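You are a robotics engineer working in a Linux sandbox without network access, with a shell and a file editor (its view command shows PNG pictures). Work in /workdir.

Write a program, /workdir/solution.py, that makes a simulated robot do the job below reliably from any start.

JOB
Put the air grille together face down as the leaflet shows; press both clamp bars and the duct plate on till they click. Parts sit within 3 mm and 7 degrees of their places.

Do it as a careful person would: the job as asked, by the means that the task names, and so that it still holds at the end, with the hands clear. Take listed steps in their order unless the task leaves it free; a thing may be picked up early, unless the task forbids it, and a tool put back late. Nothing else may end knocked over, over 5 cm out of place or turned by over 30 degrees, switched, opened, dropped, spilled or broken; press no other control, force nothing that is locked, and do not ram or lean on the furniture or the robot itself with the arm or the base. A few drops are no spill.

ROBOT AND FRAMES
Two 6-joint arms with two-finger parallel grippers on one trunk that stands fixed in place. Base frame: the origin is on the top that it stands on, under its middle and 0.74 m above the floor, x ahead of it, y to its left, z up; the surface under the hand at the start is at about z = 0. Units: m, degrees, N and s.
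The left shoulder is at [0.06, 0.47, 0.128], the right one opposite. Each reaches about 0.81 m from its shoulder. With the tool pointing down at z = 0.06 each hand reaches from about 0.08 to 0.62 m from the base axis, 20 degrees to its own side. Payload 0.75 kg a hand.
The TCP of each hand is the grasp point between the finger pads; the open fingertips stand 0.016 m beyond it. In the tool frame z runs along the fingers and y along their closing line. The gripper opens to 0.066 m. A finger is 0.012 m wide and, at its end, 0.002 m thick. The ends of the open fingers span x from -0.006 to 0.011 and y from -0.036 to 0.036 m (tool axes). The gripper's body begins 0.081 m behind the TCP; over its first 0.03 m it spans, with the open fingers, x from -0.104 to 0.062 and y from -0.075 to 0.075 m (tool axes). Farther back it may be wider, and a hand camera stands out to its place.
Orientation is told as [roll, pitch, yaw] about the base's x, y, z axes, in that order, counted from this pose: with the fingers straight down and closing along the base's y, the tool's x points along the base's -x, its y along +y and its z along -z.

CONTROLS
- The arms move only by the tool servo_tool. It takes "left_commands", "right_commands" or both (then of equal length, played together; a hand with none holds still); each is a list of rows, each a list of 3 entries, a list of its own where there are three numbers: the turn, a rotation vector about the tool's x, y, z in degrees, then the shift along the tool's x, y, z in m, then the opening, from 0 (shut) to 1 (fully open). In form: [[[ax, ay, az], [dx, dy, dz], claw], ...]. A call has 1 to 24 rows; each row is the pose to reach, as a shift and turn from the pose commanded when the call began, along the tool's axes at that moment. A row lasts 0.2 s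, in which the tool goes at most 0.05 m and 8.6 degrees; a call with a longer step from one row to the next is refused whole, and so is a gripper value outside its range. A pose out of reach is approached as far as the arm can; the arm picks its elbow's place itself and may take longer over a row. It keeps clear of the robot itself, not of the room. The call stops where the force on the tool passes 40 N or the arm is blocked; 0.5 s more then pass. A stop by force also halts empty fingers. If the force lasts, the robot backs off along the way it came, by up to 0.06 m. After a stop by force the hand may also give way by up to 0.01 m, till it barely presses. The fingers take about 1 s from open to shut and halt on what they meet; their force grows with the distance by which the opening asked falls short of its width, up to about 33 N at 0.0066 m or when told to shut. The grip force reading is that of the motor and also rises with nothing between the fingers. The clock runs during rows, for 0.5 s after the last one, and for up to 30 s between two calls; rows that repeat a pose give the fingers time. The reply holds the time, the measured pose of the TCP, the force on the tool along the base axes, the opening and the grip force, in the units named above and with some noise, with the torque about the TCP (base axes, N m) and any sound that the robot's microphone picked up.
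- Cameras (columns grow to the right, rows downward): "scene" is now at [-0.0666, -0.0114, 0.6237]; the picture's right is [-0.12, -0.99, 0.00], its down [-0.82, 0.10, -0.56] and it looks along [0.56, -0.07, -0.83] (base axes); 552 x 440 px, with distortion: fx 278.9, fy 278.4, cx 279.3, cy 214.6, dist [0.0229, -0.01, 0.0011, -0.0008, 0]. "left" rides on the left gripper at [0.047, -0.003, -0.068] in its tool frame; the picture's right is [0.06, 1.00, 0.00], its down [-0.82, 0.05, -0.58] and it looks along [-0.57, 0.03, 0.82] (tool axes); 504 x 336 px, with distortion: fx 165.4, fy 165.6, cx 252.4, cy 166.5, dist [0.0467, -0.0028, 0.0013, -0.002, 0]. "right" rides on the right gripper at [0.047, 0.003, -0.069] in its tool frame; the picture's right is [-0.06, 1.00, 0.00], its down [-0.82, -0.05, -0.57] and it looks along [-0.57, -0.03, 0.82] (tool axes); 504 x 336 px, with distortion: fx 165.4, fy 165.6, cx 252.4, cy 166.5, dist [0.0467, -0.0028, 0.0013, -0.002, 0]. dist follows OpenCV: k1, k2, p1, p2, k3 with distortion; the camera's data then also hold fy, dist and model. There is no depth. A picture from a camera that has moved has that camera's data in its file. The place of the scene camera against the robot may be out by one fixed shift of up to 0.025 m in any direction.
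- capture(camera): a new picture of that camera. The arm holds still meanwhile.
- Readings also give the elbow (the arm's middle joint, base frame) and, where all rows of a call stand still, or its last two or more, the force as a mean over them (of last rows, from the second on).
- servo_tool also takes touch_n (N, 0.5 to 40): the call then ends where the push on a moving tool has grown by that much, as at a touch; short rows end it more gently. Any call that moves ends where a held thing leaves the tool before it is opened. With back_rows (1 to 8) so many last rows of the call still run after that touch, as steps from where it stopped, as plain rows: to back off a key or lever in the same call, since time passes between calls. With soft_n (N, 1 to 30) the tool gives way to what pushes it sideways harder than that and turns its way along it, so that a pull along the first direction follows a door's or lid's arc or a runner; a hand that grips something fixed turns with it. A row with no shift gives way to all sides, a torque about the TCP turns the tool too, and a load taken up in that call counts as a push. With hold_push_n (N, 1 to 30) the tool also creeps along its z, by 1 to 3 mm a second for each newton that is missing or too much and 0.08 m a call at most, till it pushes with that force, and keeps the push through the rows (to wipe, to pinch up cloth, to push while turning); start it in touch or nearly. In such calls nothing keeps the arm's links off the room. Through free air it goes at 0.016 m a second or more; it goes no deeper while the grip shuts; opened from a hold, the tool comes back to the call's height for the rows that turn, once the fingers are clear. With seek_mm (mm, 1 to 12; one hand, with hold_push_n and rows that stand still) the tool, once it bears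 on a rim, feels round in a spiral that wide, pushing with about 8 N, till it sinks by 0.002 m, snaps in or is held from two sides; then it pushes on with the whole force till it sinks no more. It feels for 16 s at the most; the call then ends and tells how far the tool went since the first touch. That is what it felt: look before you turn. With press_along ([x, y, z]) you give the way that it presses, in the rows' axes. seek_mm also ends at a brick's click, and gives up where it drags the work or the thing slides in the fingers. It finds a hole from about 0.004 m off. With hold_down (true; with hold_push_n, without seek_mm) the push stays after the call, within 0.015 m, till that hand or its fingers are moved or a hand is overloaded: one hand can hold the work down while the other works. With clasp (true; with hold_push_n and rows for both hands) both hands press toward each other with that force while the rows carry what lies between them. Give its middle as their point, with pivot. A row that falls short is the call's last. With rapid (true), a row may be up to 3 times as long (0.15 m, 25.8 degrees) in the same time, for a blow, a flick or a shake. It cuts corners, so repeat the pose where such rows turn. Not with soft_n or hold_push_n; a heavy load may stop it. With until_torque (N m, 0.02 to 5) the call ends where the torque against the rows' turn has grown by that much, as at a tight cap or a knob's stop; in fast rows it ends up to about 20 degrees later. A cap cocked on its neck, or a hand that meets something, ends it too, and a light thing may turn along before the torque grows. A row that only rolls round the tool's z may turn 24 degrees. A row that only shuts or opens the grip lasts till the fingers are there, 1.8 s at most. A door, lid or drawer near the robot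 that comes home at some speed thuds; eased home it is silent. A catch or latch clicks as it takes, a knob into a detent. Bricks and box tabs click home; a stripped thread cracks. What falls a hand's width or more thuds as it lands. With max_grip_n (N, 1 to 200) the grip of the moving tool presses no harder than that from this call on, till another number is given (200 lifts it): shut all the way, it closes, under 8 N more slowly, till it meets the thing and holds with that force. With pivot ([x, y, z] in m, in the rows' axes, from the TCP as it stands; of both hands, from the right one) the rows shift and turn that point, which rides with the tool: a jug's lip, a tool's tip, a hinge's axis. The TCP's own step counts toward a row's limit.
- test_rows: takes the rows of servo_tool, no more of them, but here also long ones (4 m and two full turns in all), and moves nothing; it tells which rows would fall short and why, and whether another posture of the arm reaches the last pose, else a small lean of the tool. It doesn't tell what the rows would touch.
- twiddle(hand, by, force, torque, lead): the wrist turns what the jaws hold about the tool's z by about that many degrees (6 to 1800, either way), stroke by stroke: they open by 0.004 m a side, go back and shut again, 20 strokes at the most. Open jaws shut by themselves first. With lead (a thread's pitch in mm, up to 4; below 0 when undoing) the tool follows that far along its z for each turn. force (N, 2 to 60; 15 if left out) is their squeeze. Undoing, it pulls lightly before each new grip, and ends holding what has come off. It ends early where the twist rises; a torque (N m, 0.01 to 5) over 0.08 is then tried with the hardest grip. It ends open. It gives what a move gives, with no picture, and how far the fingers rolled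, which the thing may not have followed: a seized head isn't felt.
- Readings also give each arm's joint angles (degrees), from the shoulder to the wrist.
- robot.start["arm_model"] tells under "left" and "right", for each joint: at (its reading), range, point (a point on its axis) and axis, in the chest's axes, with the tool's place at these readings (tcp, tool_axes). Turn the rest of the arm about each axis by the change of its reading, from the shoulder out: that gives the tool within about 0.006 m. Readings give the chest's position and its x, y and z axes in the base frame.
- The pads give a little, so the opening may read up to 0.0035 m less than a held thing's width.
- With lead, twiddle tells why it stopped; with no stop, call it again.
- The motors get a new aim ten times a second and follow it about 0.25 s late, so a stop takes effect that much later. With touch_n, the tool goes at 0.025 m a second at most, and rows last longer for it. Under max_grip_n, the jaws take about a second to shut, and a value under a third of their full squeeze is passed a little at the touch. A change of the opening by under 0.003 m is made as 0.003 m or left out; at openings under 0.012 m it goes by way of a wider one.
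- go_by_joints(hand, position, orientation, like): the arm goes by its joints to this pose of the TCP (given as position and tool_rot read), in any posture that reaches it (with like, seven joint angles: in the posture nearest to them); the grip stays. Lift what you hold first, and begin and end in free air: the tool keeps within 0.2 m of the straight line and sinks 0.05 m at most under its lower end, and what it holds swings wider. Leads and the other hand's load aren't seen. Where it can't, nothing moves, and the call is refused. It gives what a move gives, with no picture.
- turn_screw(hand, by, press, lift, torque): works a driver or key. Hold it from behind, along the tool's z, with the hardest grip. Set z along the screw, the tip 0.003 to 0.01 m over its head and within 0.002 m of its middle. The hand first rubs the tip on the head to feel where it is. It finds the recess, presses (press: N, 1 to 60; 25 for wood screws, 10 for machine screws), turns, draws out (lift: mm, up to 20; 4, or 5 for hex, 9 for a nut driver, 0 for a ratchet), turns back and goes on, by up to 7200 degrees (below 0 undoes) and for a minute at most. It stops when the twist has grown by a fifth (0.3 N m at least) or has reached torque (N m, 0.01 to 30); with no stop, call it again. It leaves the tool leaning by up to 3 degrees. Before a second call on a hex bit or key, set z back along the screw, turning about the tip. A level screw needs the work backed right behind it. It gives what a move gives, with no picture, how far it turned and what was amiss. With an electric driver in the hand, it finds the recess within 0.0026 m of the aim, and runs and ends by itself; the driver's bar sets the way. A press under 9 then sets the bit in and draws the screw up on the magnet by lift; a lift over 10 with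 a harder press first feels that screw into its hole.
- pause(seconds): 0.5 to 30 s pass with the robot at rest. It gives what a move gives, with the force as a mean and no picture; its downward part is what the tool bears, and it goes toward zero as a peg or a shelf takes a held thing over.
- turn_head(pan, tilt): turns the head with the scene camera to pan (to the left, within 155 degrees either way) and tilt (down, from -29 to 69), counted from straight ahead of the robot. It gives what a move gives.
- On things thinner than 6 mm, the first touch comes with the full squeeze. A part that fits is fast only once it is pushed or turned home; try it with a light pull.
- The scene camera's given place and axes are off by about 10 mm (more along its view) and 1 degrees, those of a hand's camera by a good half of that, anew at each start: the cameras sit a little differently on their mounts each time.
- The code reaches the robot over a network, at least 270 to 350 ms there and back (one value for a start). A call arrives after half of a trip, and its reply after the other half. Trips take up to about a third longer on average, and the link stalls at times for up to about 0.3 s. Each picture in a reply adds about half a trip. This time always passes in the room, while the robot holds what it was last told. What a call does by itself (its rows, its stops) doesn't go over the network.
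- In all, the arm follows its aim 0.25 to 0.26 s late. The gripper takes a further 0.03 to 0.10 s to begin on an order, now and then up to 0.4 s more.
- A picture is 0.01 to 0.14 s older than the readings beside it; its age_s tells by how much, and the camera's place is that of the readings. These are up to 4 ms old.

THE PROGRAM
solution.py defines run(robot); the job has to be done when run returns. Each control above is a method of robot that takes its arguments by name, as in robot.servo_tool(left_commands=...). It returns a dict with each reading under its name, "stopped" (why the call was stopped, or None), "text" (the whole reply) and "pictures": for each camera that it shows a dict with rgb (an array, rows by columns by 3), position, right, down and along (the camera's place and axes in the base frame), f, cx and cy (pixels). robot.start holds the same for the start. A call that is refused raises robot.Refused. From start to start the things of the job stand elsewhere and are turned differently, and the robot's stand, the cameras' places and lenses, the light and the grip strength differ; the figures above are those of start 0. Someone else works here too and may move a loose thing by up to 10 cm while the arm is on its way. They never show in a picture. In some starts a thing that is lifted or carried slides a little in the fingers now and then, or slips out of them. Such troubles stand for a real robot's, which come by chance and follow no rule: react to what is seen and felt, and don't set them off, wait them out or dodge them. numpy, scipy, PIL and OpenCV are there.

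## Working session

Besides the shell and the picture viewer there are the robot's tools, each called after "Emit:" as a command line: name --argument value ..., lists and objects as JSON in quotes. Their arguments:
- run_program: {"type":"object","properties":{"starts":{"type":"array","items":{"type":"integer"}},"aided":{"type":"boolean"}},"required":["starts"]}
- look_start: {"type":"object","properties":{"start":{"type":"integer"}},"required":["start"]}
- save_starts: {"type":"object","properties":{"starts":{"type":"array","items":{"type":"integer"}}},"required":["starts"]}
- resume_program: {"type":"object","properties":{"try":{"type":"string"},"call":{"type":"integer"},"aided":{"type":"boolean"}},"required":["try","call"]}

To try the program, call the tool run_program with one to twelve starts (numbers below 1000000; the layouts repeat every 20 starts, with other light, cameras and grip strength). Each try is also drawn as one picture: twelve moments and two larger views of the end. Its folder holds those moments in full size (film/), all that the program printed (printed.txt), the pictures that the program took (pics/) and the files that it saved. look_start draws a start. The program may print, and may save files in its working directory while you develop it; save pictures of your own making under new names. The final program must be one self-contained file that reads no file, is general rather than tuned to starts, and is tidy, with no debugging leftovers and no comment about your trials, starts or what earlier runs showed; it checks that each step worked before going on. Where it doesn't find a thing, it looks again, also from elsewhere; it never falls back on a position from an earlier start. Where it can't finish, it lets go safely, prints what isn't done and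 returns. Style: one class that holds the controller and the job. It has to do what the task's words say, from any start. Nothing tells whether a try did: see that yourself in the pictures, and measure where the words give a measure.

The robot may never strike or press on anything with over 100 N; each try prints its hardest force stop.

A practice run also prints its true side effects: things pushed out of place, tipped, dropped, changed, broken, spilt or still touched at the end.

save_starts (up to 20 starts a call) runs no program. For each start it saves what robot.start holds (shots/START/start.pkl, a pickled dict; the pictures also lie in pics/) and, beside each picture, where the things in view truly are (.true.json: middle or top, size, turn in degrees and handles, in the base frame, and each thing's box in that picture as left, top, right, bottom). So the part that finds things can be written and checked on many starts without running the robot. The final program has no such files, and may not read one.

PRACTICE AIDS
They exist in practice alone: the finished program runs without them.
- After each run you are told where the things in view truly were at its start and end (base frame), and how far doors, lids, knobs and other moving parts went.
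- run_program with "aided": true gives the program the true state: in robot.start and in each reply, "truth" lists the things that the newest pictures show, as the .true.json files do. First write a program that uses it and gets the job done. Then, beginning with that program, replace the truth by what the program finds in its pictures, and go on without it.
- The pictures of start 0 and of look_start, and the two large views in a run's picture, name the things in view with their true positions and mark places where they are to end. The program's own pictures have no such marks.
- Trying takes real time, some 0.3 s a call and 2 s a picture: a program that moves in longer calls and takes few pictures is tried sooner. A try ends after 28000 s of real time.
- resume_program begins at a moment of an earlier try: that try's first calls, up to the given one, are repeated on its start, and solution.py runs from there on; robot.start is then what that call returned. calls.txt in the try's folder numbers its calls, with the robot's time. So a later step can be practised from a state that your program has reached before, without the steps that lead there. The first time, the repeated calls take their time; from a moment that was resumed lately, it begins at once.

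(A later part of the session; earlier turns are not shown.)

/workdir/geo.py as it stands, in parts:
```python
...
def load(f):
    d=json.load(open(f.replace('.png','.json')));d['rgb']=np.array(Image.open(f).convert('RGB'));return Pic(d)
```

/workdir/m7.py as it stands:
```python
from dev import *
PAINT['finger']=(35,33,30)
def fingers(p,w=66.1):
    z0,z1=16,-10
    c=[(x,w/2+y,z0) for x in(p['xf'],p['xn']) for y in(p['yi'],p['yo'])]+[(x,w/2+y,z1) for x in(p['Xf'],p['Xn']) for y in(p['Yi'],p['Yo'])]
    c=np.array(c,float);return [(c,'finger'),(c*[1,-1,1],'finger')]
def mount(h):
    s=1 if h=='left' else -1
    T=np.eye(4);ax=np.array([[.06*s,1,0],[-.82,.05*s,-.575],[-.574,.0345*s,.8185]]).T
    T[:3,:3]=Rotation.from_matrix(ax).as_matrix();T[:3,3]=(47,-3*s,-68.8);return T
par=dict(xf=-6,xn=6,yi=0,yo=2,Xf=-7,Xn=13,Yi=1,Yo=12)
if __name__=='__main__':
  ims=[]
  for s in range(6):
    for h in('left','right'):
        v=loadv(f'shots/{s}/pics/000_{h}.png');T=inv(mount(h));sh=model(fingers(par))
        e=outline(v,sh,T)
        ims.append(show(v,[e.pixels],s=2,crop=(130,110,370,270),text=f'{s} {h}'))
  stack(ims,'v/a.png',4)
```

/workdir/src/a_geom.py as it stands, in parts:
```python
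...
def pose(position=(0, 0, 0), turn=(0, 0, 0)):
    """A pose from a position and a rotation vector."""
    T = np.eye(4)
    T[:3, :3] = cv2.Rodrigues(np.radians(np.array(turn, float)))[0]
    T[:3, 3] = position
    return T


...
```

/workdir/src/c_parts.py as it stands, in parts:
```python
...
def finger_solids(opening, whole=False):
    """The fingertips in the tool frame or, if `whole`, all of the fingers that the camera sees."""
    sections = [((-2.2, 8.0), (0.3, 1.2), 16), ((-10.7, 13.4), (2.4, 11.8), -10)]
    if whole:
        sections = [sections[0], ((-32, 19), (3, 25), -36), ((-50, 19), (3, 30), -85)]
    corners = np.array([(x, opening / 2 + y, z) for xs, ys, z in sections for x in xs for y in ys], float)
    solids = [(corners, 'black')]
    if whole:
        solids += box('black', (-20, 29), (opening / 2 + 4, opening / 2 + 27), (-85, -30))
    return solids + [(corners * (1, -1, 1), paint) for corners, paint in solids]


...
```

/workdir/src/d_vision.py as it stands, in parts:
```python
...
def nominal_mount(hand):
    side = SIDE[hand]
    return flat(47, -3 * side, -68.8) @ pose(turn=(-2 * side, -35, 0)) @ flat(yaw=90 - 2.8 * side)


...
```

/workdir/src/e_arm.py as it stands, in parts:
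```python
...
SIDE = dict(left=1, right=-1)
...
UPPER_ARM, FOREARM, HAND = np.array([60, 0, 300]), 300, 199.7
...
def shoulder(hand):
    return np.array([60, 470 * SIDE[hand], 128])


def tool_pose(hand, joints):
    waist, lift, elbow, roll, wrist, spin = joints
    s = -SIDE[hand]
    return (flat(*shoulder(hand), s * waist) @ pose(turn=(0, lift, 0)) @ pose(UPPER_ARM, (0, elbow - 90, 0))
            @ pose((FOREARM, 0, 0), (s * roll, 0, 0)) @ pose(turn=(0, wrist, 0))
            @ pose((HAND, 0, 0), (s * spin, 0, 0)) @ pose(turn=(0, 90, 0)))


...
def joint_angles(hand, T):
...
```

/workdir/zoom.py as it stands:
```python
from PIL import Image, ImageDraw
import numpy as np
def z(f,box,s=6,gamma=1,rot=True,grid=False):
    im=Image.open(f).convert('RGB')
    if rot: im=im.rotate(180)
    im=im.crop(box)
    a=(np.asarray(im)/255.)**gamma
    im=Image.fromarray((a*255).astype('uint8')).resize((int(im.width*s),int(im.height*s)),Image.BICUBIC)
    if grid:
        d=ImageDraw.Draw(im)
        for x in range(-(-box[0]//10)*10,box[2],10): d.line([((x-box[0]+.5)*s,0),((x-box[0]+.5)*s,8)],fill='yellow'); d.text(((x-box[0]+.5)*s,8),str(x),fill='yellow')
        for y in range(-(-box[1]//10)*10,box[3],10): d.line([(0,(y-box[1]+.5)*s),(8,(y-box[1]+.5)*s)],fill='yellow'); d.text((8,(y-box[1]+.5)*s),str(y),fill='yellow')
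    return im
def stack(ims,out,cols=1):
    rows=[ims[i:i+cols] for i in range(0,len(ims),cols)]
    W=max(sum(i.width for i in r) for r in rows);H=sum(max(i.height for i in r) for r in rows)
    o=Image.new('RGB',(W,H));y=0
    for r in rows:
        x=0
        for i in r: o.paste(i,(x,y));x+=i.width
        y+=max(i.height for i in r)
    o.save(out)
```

View /workdir/v/s8.png

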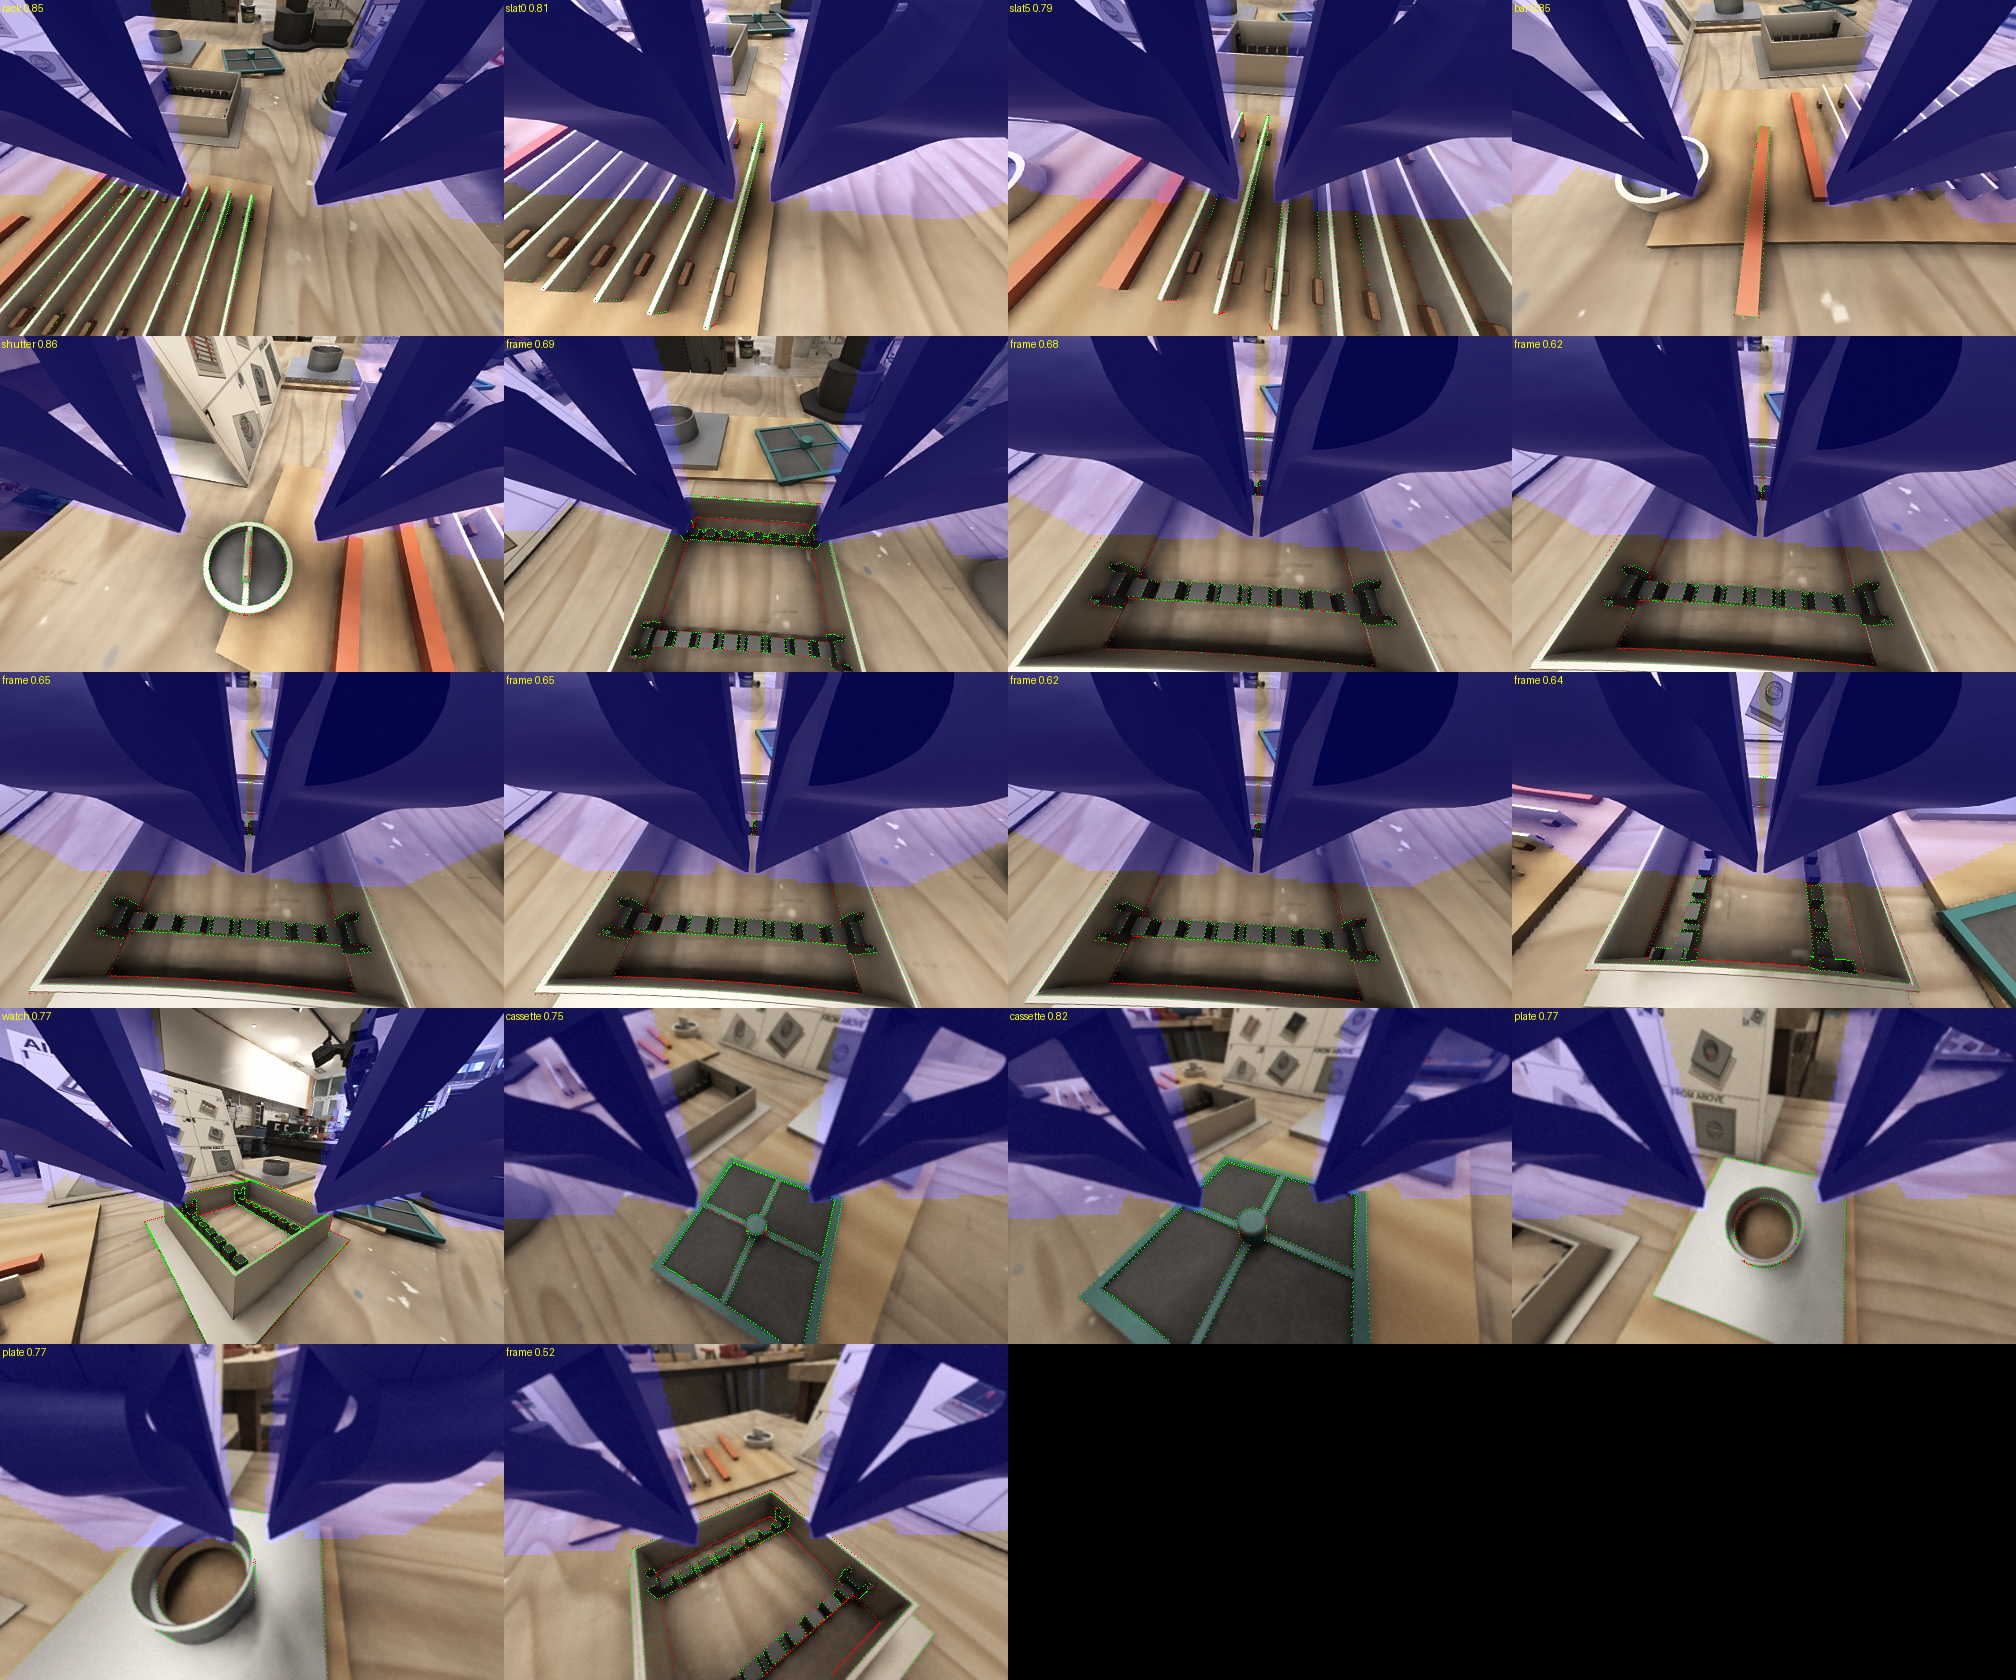

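```bash
cd /workdir && sed -i 's/90 - 2.8 \* side/90 - 3.43 * side/' src/d_vision.py && sed -i 's/(-20, 29), (opening \/ 2 + 4, opening \/ 2 + 27), (-85, -30)/(-20, 21), (opening \/ 2 + 4, opening \/ 2 + 24), (-85, -34)/; s/((-32, 19), (3, 25), -36), ((-50, 19), (3, 30), -85)/((-20, 18), (3.5, 21), -36), ((-45, 18), (4, 26), -85)/' src/c_parts.py && python3 t1.py >/dev/null && cat > t2.py <<'E'
from dev import *
from scipy.optimize import least_squares
out=pickle.load(open('t1.pkl','rb'))
for s,L in out.items():
  for h in SIDE:
    D=[e for e in L if e[0]==h and e[1]!='bar']
    def pred(x,tool,flex):
        q=joint_angles(h,tool);r=norm((tool[:3,3]-HAND*tool[:3,2]-shoulder(h))[:2])
        return tool_pose(h,q+x[:6]+np.array([0,x[6]*(r-400)/400,0,0,0,0])*flex)@pose(x[7:10],x[10:13])
    def res(x,flex=1):
        o=[]
        for _,tag,tool,true,*_ in D:
            P=pred(x,tool,flex);o.append(np.r_[true[:3,3]-P[:3,3],Rotation.from_matrix(true[:3,:3]@P[:3,:3].T).as_rotvec(degrees=True)]/[1,1,1,.3,.3,.5])
        return np.r_[np.ravel(o),x/[3,3,3,3,3,3,1,2,2,2,.5,.5,.5]]
    r=least_squares(res,np.zeros(13));E=r.fun[:-13].reshape(-1,6)*[1,1,1,.3,.3,.5]
    print(s,h,r.x,'rms',np.sqrt((E**2).mean(0)))
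    if s==1 and h=='left':
        for e,d in zip(E,D): print('   ',d[1],e,d[5])
E
python3 t2.py; python3 -c "
from PIL import Image
a=Image.open('/workdir/v/s1.png');b=Image.open('/workdir/v/s18.png')
from zoom import stack
c=lambda im,k:im.crop((k%4*504,k//4*336,k%4*504+504,k//4*336+336))
stack([c(a,1),c(a,6),c(a,16),c(b,1),c(b,6),c(b,16)],'/workdir/v/a.png',3)"
```

```text
1 left [ 0.56  0.88 -1.02 -2.6   1.83 -3.31 -0.69 -0.69  0.15 -0.88 -0.06  0.07  0.09] rms [0.6  1.33 1.23 0.27 0.13 0.28]
    rack [ 1.04  1.19 -1.25 -0.28 -0.09  0.04] [0.74 0.11 0.24 0.13 0.19 0.1 ]
    slat0 [ 1.1   1.54 -0.71 -0.07  0.09  0.1 ] [0.1  0.09 0.17 0.09 0.15 0.07]
    slat5 [ 0.34 -0.79 -0.65  0.21  0.22 -0.02] [0.07 0.05 0.12 0.07 0.11 0.05]
    shutter [ 0.74 -2.94 -3.33 -0.17 -0.09  0.72] [0.16 0.11 0.29 0.32 0.56 0.32]
    frame [ 0.23 -0.8   0.4   0.25  0.11 -0.14] [0.05 0.06 0.12 0.26 0.15 0.04]
    frame [ 0.12 -0.08  0.43  0.12  0.09 -0.24] [0.04 0.06 0.09 0.15 0.09 0.04]
    frame [ 0.15 -0.34  0.71  0.2   0.   -0.24] [0.04 0.07 0.09 0.17 0.09 0.03]
    frame [ 0.39 -0.66  0.76  0.21  0.04 -0.22] [0.05 0.06 0.09 0.17 0.09 0.03]
    frame [ 0.19 -0.47  0.71  0.23  0.07 -0.24] [0.05 0.07 0.09 0.17 0.09 0.03]
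    frame [ 0.13 -0.22  0.71  0.2   0.   -0.23] [0.05 0.06 0.09 0.17 0.08 0.03]
    frame [ 0.41 -0.18  0.56  0.31  0.32 -0.2 ] [0.07 0.07 0.13 0.12 0.14 0.04]
    watch [ 0.98  2.62  1.33 -0.61  0.12 -0.27] [0.16 0.16 0.2  0.11 0.09 0.07]
1 right [ 0.93  0.49 -0.02 -3.47 -0.23  2.09  0.19 -1.25  0.83 -0.38  0.28  0.71  0.06] rms [0.79 1.36 0.8  0.22 0.21 0.13]
2 left [ 0.52 -0.63  0.5  -0.5  -1.58  0.32  0.1   0.17 -1.75 -0.04  0.43 -0.14 -0.01] rms [0.96 0.99 1.92 0.16 0.2  0.16]
2 right [ 0.89  0.68 -0.49 -3.04  0.49 -0.61  0.21 -0.29  0.51 -0.52  0.25  0.12 -0.02] rms [0.46 0.82 0.55 0.18 0.18 0.11]
4 left [-0.79  1.28 -1.64  2.71  1.79  4.93 -1.02  2.56  7.45 -2.03  0.95 -0.35 -0.14] rms [9.86 5.95 1.69 0.4  0.51 0.17]
4 right [ 0.12 -0.64  0.96  0.15 -2.8  -0.32  0.93  2.09  3.99 -0.23  0.24 -0.08 -0.01] rms [0.96 2.01 1.25 0.22 0.14 0.23]
8 left [-0.25 -0.88  0.76  2.15 -2.31 -0.99  0.43  0.91 -2.7  -0.23  0.27 -0.18  0.03] rms [1.05 1.53 1.82 0.33 0.34 0.16]
8 right [-0.65  0.1   0.22  2.31  0.79  0.03  0.21 -1.29 -3.27 -1.27 -0.32 -0.06  0.  ] rms [1.64 2.16 1.15 0.25 0.28 0.17]
18 left [ 0.05 -0.36  0.55  0.3  -0.64 -0.63  0.1  -0.02  0.05 -0.38  0.32 -0.03  0.02] rms [0.32 0.63 1.15 0.11 0.17 0.11]
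18 right [-0.78  0.12 -0.05  1.9   0.53 -0.18  0.46 -1.23 -0.7   0.15 -0.17  0.34 -0.  ] rms [0.66 0.82 1.1  0.21 0.2  0.2 ]
```

View /workdir/v/a.png

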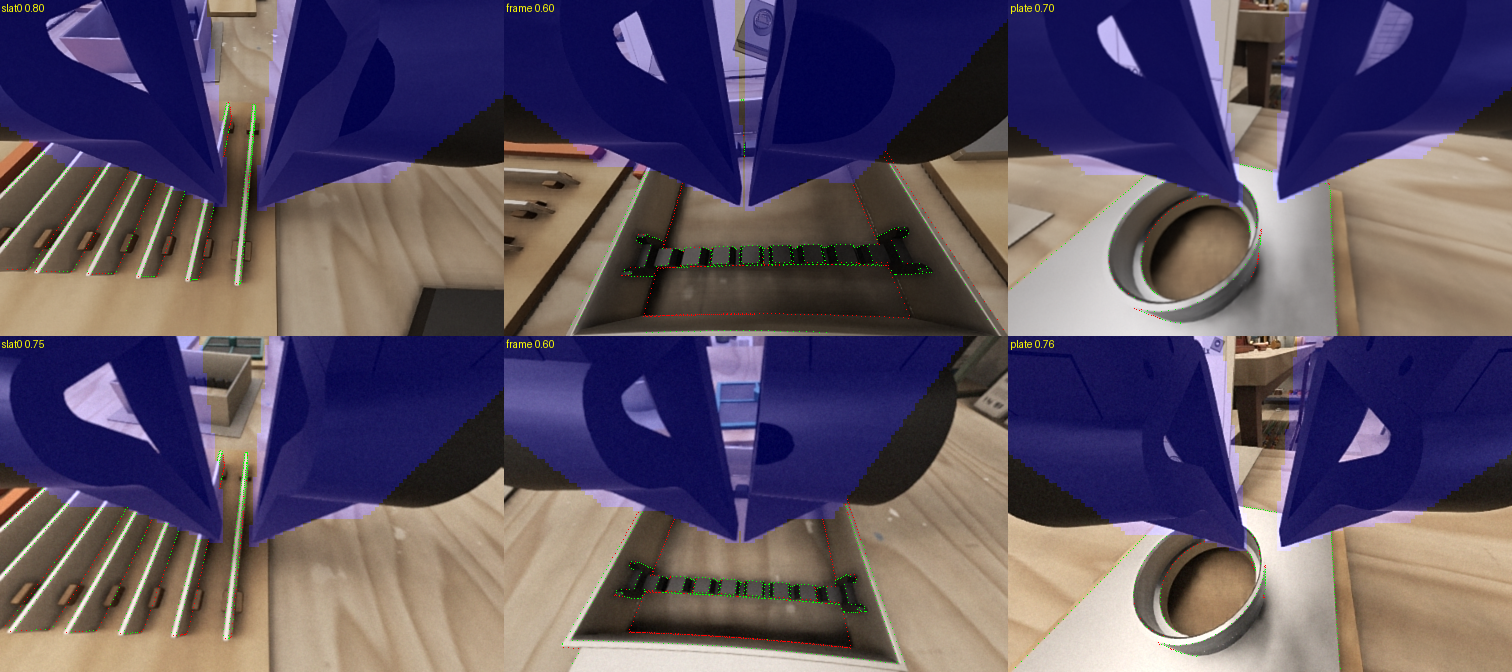

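```bash
cd /workdir && ls && wc -l src/*.py
```

```text
dev.py
explore_body.py
frame_cal.pkl
frame_cal2.pkl
geo.py
j1.py
j2.py
j3.py
j4.py
kin.py
lay.py
lib0.py
m1.py
m2.py
m3.py
m4.py
m5.py
m6.py
m7.py
m8.py
mont.py
pics
runs
shots
shp.py
solution.py
src
start0
t1.pkl
t1.py
t2.py
v
x_collect.py
x_fine.py
zoom.py
   49 src/a_geom.py
   77 src/b_shape.py
   42 src/c_parts.py
  186 src/d_vision.py
   48 src/e_arm.py
  402 total
```

```bash
cd /workdir && cat src/a_geom.py src/b_shape.py src/c_parts.py
```

```text
"""Puts the air grille together: slats, clamp bars, filter cassette, duct plate, draught shutter.

Every part is a small solid model whose edges are fitted to the camera pictures. A part in the
hand is steered into place by measuring it and its seat in one and the same picture.
Lengths are in millimetres and angles in degrees, except in the calls to the robot.
"""
from types import SimpleNamespace as Record

import cv2
import numpy as np
from numpy.linalg import inv, norm
from scipy.spatial import ConvexHull
from scipy.spatial.transform import Rotation


# ---------------------------------------------------------------- poses (4 x 4 matrices)

def pose(position=(0, 0, 0), turn=(0, 0, 0)):
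    """A pose from a position and a rotation vector."""
    T = np.eye(4)
    T[:3, :3] = cv2.Rodrigues(np.radians(np.array(turn, float)))[0]
    T[:3, 3] = position
    return T


def flat(x=0, y=0, z=0, yaw=0):
    return pose((x, y, z), (0, 0, yaw))


def unpose(T):
    """Position and rotation vector as six numbers."""
    return np.r_[T[:3, 3], Rotation.from_matrix(T[:3, :3]).as_rotvec(degrees=True)]


def apply(T, points):
    return np.asarray(points, float) @ T[:3, :3].T + T[:3, 3]


def yaw_of(T):
    return np.degrees(np.arctan2(T[1, 0], T[0, 0]))


def tilt_of(T):
    return np.degrees(np.arccos(np.clip(T[2, 2], -1, 1)))


def wrap(angle, period=360):
    return (angle + period / 2) % period - period / 2


# ---------------------------------------------------------------- solid models

PAINT = dict(table=(170, 150, 125), board=(185, 145, 95), white=(220, 212, 198), black=(55, 53, 50),
             orange=(200, 100, 62), teal=(72, 125, 115), mesh=(68, 65, 61), steel=(150, 150, 150),
             flap=(90, 90, 90), block=(130, 90, 55))


def box(paint, xs, ys, zs):
    return [(np.array([(x, y, z) for x in xs for y in ys for z in zs], float), paint)]


def prism(paint, section, axis, ends):
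    return [(np.array([np.insert(p, axis, e) for p in np.array(section, float) for e in ends]), paint)]


def disc(paint, radius, zs, sides=24):
    angles = np.arange(sides) * 2 * np.pi / sides
    return prism(paint, radius * np.c_[np.cos(angles), np.sin(angles)], 2, zs)


def ring(paint, radii, zs, sides=24):
    angles = np.array([0, 0, 1, 1]) * 2 * np.pi / sides
    section = np.tile(radii, 2)[:, None] * np.c_[np.cos(angles), np.sin(angles)]
    return around(prism(paint, section, 2, zs), sides)


def moved(solids, T):
    return [(apply(T, corners), paint) for corners, paint in solids]


def around(solids, copies):
    return [s for k in range(copies) for s in moved(solids, flat(yaw=360 * k / copies))]


def model(solids, spacing=2.5):
    """Convex solids as face planes for ray casting, with points spread along their edges."""
    faces, points, spans = [], [], []
    for corners, _ in solids:
        planes = ConvexHull(corners).equations
        planes = planes[np.unique(planes.round(5) + 0.0, axis=0, return_index=True)[1]]
        faces.append(planes)
        on = (abs(corners @ planes[:, :3].T + planes[:, 3]) < 1e-4).astype(int)
        for i, j in np.argwhere(np.triu(on @ on.T == 2, 1)):
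            count = max(1, int(norm(corners[j] - corners[i]) / spacing))
            span = (corners[j] - corners[i]) / count
            points += [corners[i] + (k + 0.5) * span for k in range(count)]
            spans += [span] * count
    most = max(map(len, faces))
    middles = np.array([corners.mean(0) for corners, _ in solids])
    return Record(solids=solids, planes=np.array([np.resize(f, (most, 4)) for f in faces]),
                  points=np.array(points), spans=np.array(spans), middles=middles,
                  radii=np.array([norm(c - m, axis=1).max() for (c, _), m in zip(solids, middles)]),
                  colours=np.array([PAINT[paint] for _, paint in solids], float))


def cast(bodies, rays):
    """Depth, colour and normal where unit rays from the camera first meet (model, pose) bodies."""
    depth = np.full(len(rays), np.inf)
    colour, normal = np.zeros((2, len(rays), 3))
    for shape, T in bodies:
        origin, local = inv(T)[:3, 3], rays @ T[:3, :3]
        towards = shape.middles - origin
        ray, solid = np.nonzero((towards ** 2).sum(1) - (local @ towards.T) ** 2 < shape.radii ** 2)
        planes = shape.planes[solid]
        slope = np.einsum('ijk,ik->ij', planes[..., :3], local[ray]) + 1e-12
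        reach = -(shape.planes[..., :3] @ origin + shape.planes[..., 3])[solid] / slope
        entries = np.where(slope < 0, reach, -np.inf)
        entry = entries.max(1)
        hit = np.flatnonzero((entry > 0) & (entry < np.where(slope > 0, reach, np.inf).min(1))
                             & (entry < depth[ray]))
        hit = hit[np.argsort(-entry[hit])]
        depth[ray[hit]] = entry[hit]
        colour[ray[hit]] = shape.colours[solid[hit]]
        normal[ray[hit]] = planes[hit, entries[hit].argmax(1), :3] @ T[:3, :3].T
    return depth, colour, normal


# ---------------------------------------------------------------- the parts (origin: middle of the underside)

def frame_solids():
    """The slots run along x; the combs and the seats of the clamp bars lie at x = -50 and 50."""
    wall = prism('white', [(80, 3), (84, 3), (84, 44), (81.1, 44), (80, 40)], 0, (-84, 84))
    solids = around(wall + box('white', (-105, 105), (80, 105), (0, 3)), 4)
    comb = box('black', (45, 55), (-80, 80), (3, 5))
    for y in range(-70, 71, 20):
        tooth = [(y + s * w, z) for s in (-1, 1) for w, z in ((7.85, 5), (7.85, 12), (5.85, 16))]
        comb += prism('black', tooth, 0, (45, 55))
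    for ys in ((-80, -74), (74, 80)):
        comb += box('black', (43.35, 56.65), ys, (12, 25))
        for s in (-1, 1):
            post = [(50 + s * w, z) for w, z in ((6.65, 12), (10.35, 12), (10.35, 33.4), (8.85, 33.4), (6.65, 29.9))]
            comb += prism('black', post, 1, ys)
    return solids + around(comb, 2)


def finger_solids(opening, whole=False):
    """The fingertips in the tool frame or, if `whole`, all of the fingers that the camera sees."""
    sections = [((-2.2, 8.0), (0.3, 1.2), 16), ((-10.7, 13.4), (2.4, 11.8), -10)]
    if whole:
        sections = [sections[0], ((-20, 18), (3.5, 21), -36), ((-45, 18), (4, 26), -85)]
    corners = np.array([(x, opening / 2 + y, z) for xs, ys, z in sections for x in xs for y in ys], float)
    solids = [(corners, 'black')]
    if whole:
        solids += box('black', (-20, 21), (opening / 2 + 4, opening / 2 + 24), (-85, -34))
    return solids + [(corners * (1, -1, 1), paint) for corners, paint in solids]


SLAT = box('white', (-79, 79), (-1.5, 1.5), (0, 20))
BAR = box('orange', (-79.5, 79.5), (-6, 6), (0, 10))
CASSETTE = (around(box('teal', (-79, 71.5), (71.5, 79), (0, 8)) + box('teal', (10, 71.5), (-2.9, 2.9), (1, 8)), 4)
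            + box('mesh', (-71.5, 71.5), (-71.5, 71.5), (1, 5.6)) + disc('teal', 11, (1, 24)))
PLATE = (box('steel', (-88.5, 88.5), (-88.5, 88.5), (0, 11)) + ring('steel', (37.6, 40), (11, 46))
         + ring('steel', (33.3, 37.6), (11, 23.5)))
SHUTTER = (ring('white', (31.5, 36), (0, 18)) + disc('flap', 31.5, (1, 7))
           + box('white', (-31.5, 31.5), (-2, 2), (2, 18)) + box('white', (-17.5, 17.5), (-2, 2), (18, 38)))
FRAME = frame_solids()
RACK = [s for k in range(7) for s in moved(SLAT, flat(0, 28 * k - 84))]
```

```bash
cd /workdir && cat src/d_vision.py src/e_arm.py
```

```text
# ---------------------------------------------------------------- fitting models to pictures

CHANNELS = np.array([[0.3, 0.5, 0.2], [2.5, -2.5, 0], [0, 2.5, -2.5]])    # light, red-green, green-blue


def project(view, points):
    """Pixels of points given in the camera's frame."""
    x, y = np.moveaxis(points[..., :2] / np.maximum(points[..., 2:], 1), -1, 0)
    k1, k2, p1, p2 = view.dist[:4]
    r = np.minimum(x * x + y * y, 6)
    gain = 1 + k1 * r + k2 * r * r
    return np.stack([x * gain + 2 * p1 * x * y + p2 * (r + 2 * x * x),
                     y * gain + 2 * p2 * x * y + p1 * (r + 2 * y * y)], -1) * view.focal + view.centre


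def rays_of(view, pixels):
    rays = np.c_[(pixels - view.centre) / view.focal, np.ones(len(pixels))]
    for _ in range(8):
        rays[:, :2] += 0.8 * (pixels - project(view, 10 * rays)) / view.focal
    return rays / norm(rays, axis=1, keepdims=True)


def make_view(picture):
    """A picture with its lens and, as `camera`, its pose as the robot reports it."""
    camera = np.eye(4)
    axes = np.transpose([picture['right'], picture['down'], picture['along']])
    camera[:3, :3] = Rotation.from_matrix(axes).as_matrix()
    camera[:3, 3] = 1000 * np.array(picture['position'])
    rgb = cv2.GaussianBlur(np.asarray(picture['rgb'], np.float32), (0, 0), 0.6)
    return Record(rgb=rgb, camera=camera, dist=picture['dist'], size=np.array(rgb.shape[1::-1]),
                  focal=np.array([picture['f'], picture['fy']]),
                  centre=np.array([picture['cx'], picture['cy']]),
                  hidden=np.zeros(rgb.shape[:2], bool), maps={})


def features(rgb):
    """Brightness and two colour differences, in a form that does not change with the exposure."""
    return np.log(rgb + 20) @ CHANNELS.T.astype(np.float32)


def outline(view, shape, T, others=(), ground='table', clip=True):
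    """The edges of a model at pose T (camera frame) that should show, and the step across each."""
    points = apply(T, shape.points)
    pixels = project(view, points)
    seen = points[:, 2] > 10
    if clip:
        seen &= ((pixels > 3) & (pixels < view.size - 4)).all(1)
        seen[seen] = ~view.hidden[tuple(pixels[seen].round().astype(int).T[::-1])]
    index = np.flatnonzero(seen)
    bodies = [(shape, T), *others]
    distance = norm(points[index], axis=1)
    free = cast(bodies, points[index] / distance[:, None])[0] > distance - 0.3
    index, distance = index[free], distance[free]
    along = project(view, apply(T, shape.points[index] + shape.spans[index] / 10)) - pixels[index]
    length = norm(along, axis=1) + 1e-9
    across = along[:, ::-1] * (-1, 1) / length[:, None]
    step, bend, joined = 0, 0, True
    for side in (-1, 1):
        rays = rays_of(view, pixels[index] + 0.6 * side * across)
        depth, colour, normal = cast(bodies, rays)
        shade = 0.55 + 0.45 * np.maximum(normal @ T[:3, 2], 0) ** 2
        step = step + side * features(np.where(np.isinf(depth)[:, None], PAINT[ground], colour * shade[:, None]))
        joined = joined & (abs(depth - distance) < 0.025 * distance)
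        bend = bend + side * np.array([rays * np.minimum(depth, 1e4)[:, None], normal])
    # Inside corners and the line where a part stands lie in shadow: little brightness step shows there.
    shaded = joined & ((bend[0] * bend[1]).sum(1) < 0) | (shape.points[index, 2] < 0.1)
    step[shaded, 0] -= np.clip(step[shaded, 0], -0.55, 0.55)
    contrast = norm(step, axis=1)
    keep = contrast > 0.25
    weight = np.minimum(10 * length, 4) * np.minimum(contrast, 0.7) * np.where(shaded, 0.4, 1)
    return Record(index=index[keep], points=shape.points[index[keep]], pixels=pixels[index[keep]],
                  across=across[keep], step=step[keep] / contrast[keep, None], weight=weight[keep])


def crossings(view, edges, reach):
    """Offsets and strengths of the picture's steps of the expected kind across each edge point."""
    offsets = np.arange(-reach - 1.5, reach + 1.6, 0.5)
    grid = edges.pixels[:, None] + offsets[:, None] * edges.across[:, None]
    along = edges.across[:, None, ::-1] * (-1, 1)
    rgb = sum(cv2.remap(view.rgb, (grid + k * along).astype(np.float32), None, cv2.INTER_CUBIC,
                        borderMode=cv2.BORDER_REPLICATE) for k in (-1, 0, 1)) / 3 + 20
    rgb = np.maximum(rgb, 10)
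    light = rgb @ CHANNELS[0]
    profile = (rgb / light[..., None]) @ CHANNELS.T
    profile[..., 0] = light / light.mean(1, keepdims=True)
    change = profile[:, 2:] - profile[:, :-2]
    slope = np.einsum('ijk,ik->ij', change, edges.step)
    before, here, after = slope[:, :-2], slope[:, 1:-1], slope[:, 2:]
    peak = (here > before) & (here >= after) & (here > 0)
    fine = 0.25 * (before - after) / np.minimum(before - 2 * here + after, -1e-9)
    return offsets[2:-2] + fine * peak, peak * here ** 2 / (here ** 2 + 0.05 ** 2)


def refine(view, shape, T, slack, others=(), ground='table', prior=None, reaches=(6, 3, 2)):
    """Fits a model's pose (camera frame) to the picture.

    `slack` is how far it may be from `prior` along and about each of the model's own axes.
    Gives the pose, the share of the expected edges that were found, and how much of them is in view.
    """
    prior = T if prior is None else prior
    stiffness = np.diag(1 / np.square(np.asarray(slack, float)))
    nudges = [pose(d[:3], d[3:]) for d in np.eye(6) * 0.01]
    for reach in reaches:
        edges = outline(view, shape, T, others, ground)
        if len(edges.points) < 8:
            return Record(pose=T, score=0.0, seen=0.0, spread=np.asarray(slack, float))
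        offsets, strength = crossings(view, edges, reach)

        def shift(at):
            return ((project(view, apply(at, edges.points)) - edges.pixels) * edges.across).sum(1)

        for blur in np.geomspace(reach / 2, max(reach / 6, 0.45), 6):
            now = shift(T)
            gaps = offsets - now[:, None]
            votes = strength * np.exp(-0.5 * (gaps / blur) ** 2)
            weights = edges.weight / (votes.sum(1) + 0.15) / (8 * blur ** 2)
            rates = np.transpose([(shift(T @ nudge) - now) / 0.01 for nudge in nudges])
            certainty = rates.T @ (rates * (weights * votes.sum(1))[:, None]) + stiffness
            pull = rates.T @ (weights * (votes * gaps).sum(1)) - stiffness @ unpose(inv(prior) @ T)
            change = np.linalg.solve(certainty, pull)
            T = T @ pose(change[:3], change[3:])
    found = (strength * np.exp(-0.5 * ((offsets - shift(T)[:, None]) / 0.7) ** 2)).max(1)
    return Record(pose=T, score=np.average(found, weights=edges.weight), seen=edges.weight.sum(),
                  spread=np.sqrt(np.diag(inv(certainty))), edges=edges, found=found)


def step_maps(view, tolerance):
    """For each channel and 16 directions: how clear a rising step lies within `tolerance` pixels."""
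    if tolerance not in view.maps:
        image = cv2.GaussianBlur(features(view.rgb), (0, 0), 0.6)
        dx, dy = (cv2.Sobel(image, cv2.CV_32F, *order, scale=1 / 8) for order in ((1, 0), (0, 1)))
        size = np.hypot(dx, dy)
        clear = size ** 2 / (size ** 2 + 0.05 ** 2) * ~view.hidden[..., None]
        kernel = cv2.getStructuringElement(cv2.MORPH_ELLIPSE, (2 * tolerance + 1,) * 2)
        maps = []
        for angle in np.arange(16, dtype=np.float32) * np.float32(np.pi / 8):
            match = np.maximum((dx * np.cos(angle) + dy * np.sin(angle)) / (size + 1e-6), 0) ** 8
            maps.append(cv2.GaussianBlur(cv2.dilate(clear * match, kernel), (0, 0), 1))
        view.maps[tolerance] = np.array(maps)
    return view.maps[tolerance]


def sweep(view, shape, T, shifts, tolerance, others=(), ground='table'):
    """How well the model matches at pose T (camera frame) moved by each of the shifts."""
    edges = outline(view, shape, T, others, ground, clip=False)
    if len(edges.points) < 8:
        return np.zeros(len(shifts))
    total = np.cumsum(edges.weight)
    pick = np.searchsorted(total, (np.arange(160) + 0.5) / 160 * total[-1])
    channel = abs(edges.step[pick]).argmax(1)
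    rising = edges.across[pick] * np.sign(edges.step[pick, channel])[:, None]
    direction = np.round(np.arctan2(rising[:, 1], rising[:, 0]) * 8 / np.pi).astype(int) % 16
    pixels = project(view, (apply(T, edges.points[pick]) + shifts[:, None]).astype(np.float32))
    inside = ((pixels > 0) & (pixels < view.size - 1)).all(2)
    u, v = np.moveaxis(np.clip(pixels + 0.5, 0, view.size - 1).astype(int), -1, 0)
    inside &= ~view.hidden[v, u]
    match = step_maps(view, tolerance)[direction, v, u, channel]
    return (match * inside).sum(1) / (inside.sum(1) + 25)


def nominal_mount(hand):
    side = SIDE[hand]
    return flat(47, -3 * side, -68.8) @ pose(turn=(-2 * side, -35, 0)) @ flat(yaw=90 - 3.43 * side)


def find_mount(view, hand, opening):
    """Where the camera really sits on the hand, from the outline of the fingertips."""
    tips = model(finger_solids(opening), 1)
    ahead = tips.points[:, 2] > -9.9
    tips.points, tips.spans = tips.points[ahead] + (0, 0, 11), tips.spans[ahead]
    tips = Record(**{**vars(model(moved(tips.solids, flat(z=11)), 1)), 'points': tips.points, 'spans': tips.spans})
    T = inv(nominal_mount(hand)) @ flat(z=-11)
    steps = np.arange(-21, 22, 1.5)
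    shifts = np.array([(x, y, z) for x in steps for y in steps for z in steps[::2]])
    T = pose(shifts[sweep(view, tips, T, shifts, 2).argmax()]) @ T
    fit = refine(view, tips, T, (9, 9, 9, 0.5, 0.5, 0.5), reaches=(8, 5, 3, 2))
    return inv(fit.pose @ flat(z=11)), fit


def hide_fingers(view, mount, opening):
    u, v = np.meshgrid(np.arange(1.5, view.size[0], 4), np.arange(1.5, view.size[1], 4))
    depth = cast([(model(finger_solids(opening, True), 99), inv(mount))], rays_of(view, np.c_[u.ravel(), v.ravel()]))[0]
    mask = cv2.resize(np.isfinite(depth).reshape(u.shape).astype(np.uint8), tuple(view.size), interpolation=cv2.INTER_NEAREST)
    view.hidden = cv2.dilate(mask, np.ones((7, 7), np.uint8)) > 0


# ---------------------------------------------------------------- the arms

SIDE = dict(left=1, right=-1)
DOWN = pose(turn=(0, 180, 0))
UPPER_ARM, FOREARM, HAND = np.array([60, 0, 300]), 300, 199.7
OPEN = 66.0


def shoulder(hand):
    return np.array([60, 470 * SIDE[hand], 128])


def tool_pose(hand, joints):
    waist, lift, elbow, roll, wrist, spin = joints
    s = -SIDE[hand]
    return (flat(*shoulder(hand), s * waist) @ pose(turn=(0, lift, 0)) @ pose(UPPER_ARM, (0, elbow - 90, 0))
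            @ pose((FOREARM, 0, 0), (s * roll, 0, 0)) @ pose(turn=(0, wrist, 0))
            @ pose((HAND, 0, 0), (s * spin, 0, 0)) @ pose(turn=(0, 90, 0)))


def stretch(hand, T):
    """Distance from the shoulder to the wrist with the tool at T."""
    return norm(T[:3, 3] - HAND * T[:3, 2] - shoulder(hand))


def joint_angles(hand, T):
    wrist = T[:3, 3] - HAND * T[:3, 2] - shoulder(hand)
    upper, kink = norm(UPPER_ARM), np.arctan2(UPPER_ARM[0], UPPER_ARM[2])
    bend = np.arccos(np.clip((wrist @ wrist - upper ** 2 - FOREARM ** 2) / (2 * upper * FOREARM), -1, 1))
    lift = (np.arctan2(norm(wrist[:2]), wrist[2]) - kink
            - np.arctan2(FOREARM * np.sin(bend), upper + FOREARM * np.cos(bend)))
    waist, lift, elbow = np.degrees([np.arctan2(wrist[1], wrist[0]), lift, bend + kink])
    rest = inv(flat(yaw=waist) @ pose(turn=(0, lift + elbow - 90, 0))) @ T @ pose(turn=(0, -90, 0))
    roll, pitch, spin = Rotation.from_matrix(rest[:3, :3]).as_euler('XYX', degrees=True)
    s = -SIDE[hand]
    return np.array([s * waist, lift, elbow, s * roll, pitch, s * spin])


def hand_at(position, yaw, lean=0):
    """The tool pointing down with its camera looking along `yaw`, its fingers leaning that way."""
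    return flat(*position, yaw) @ pose(turn=(0, -lean, 0)) @ DOWN


def between(A, B, share):
    step = unpose(inv(A) @ B) * share
    return A @ pose(step[:3], step[3:])
```

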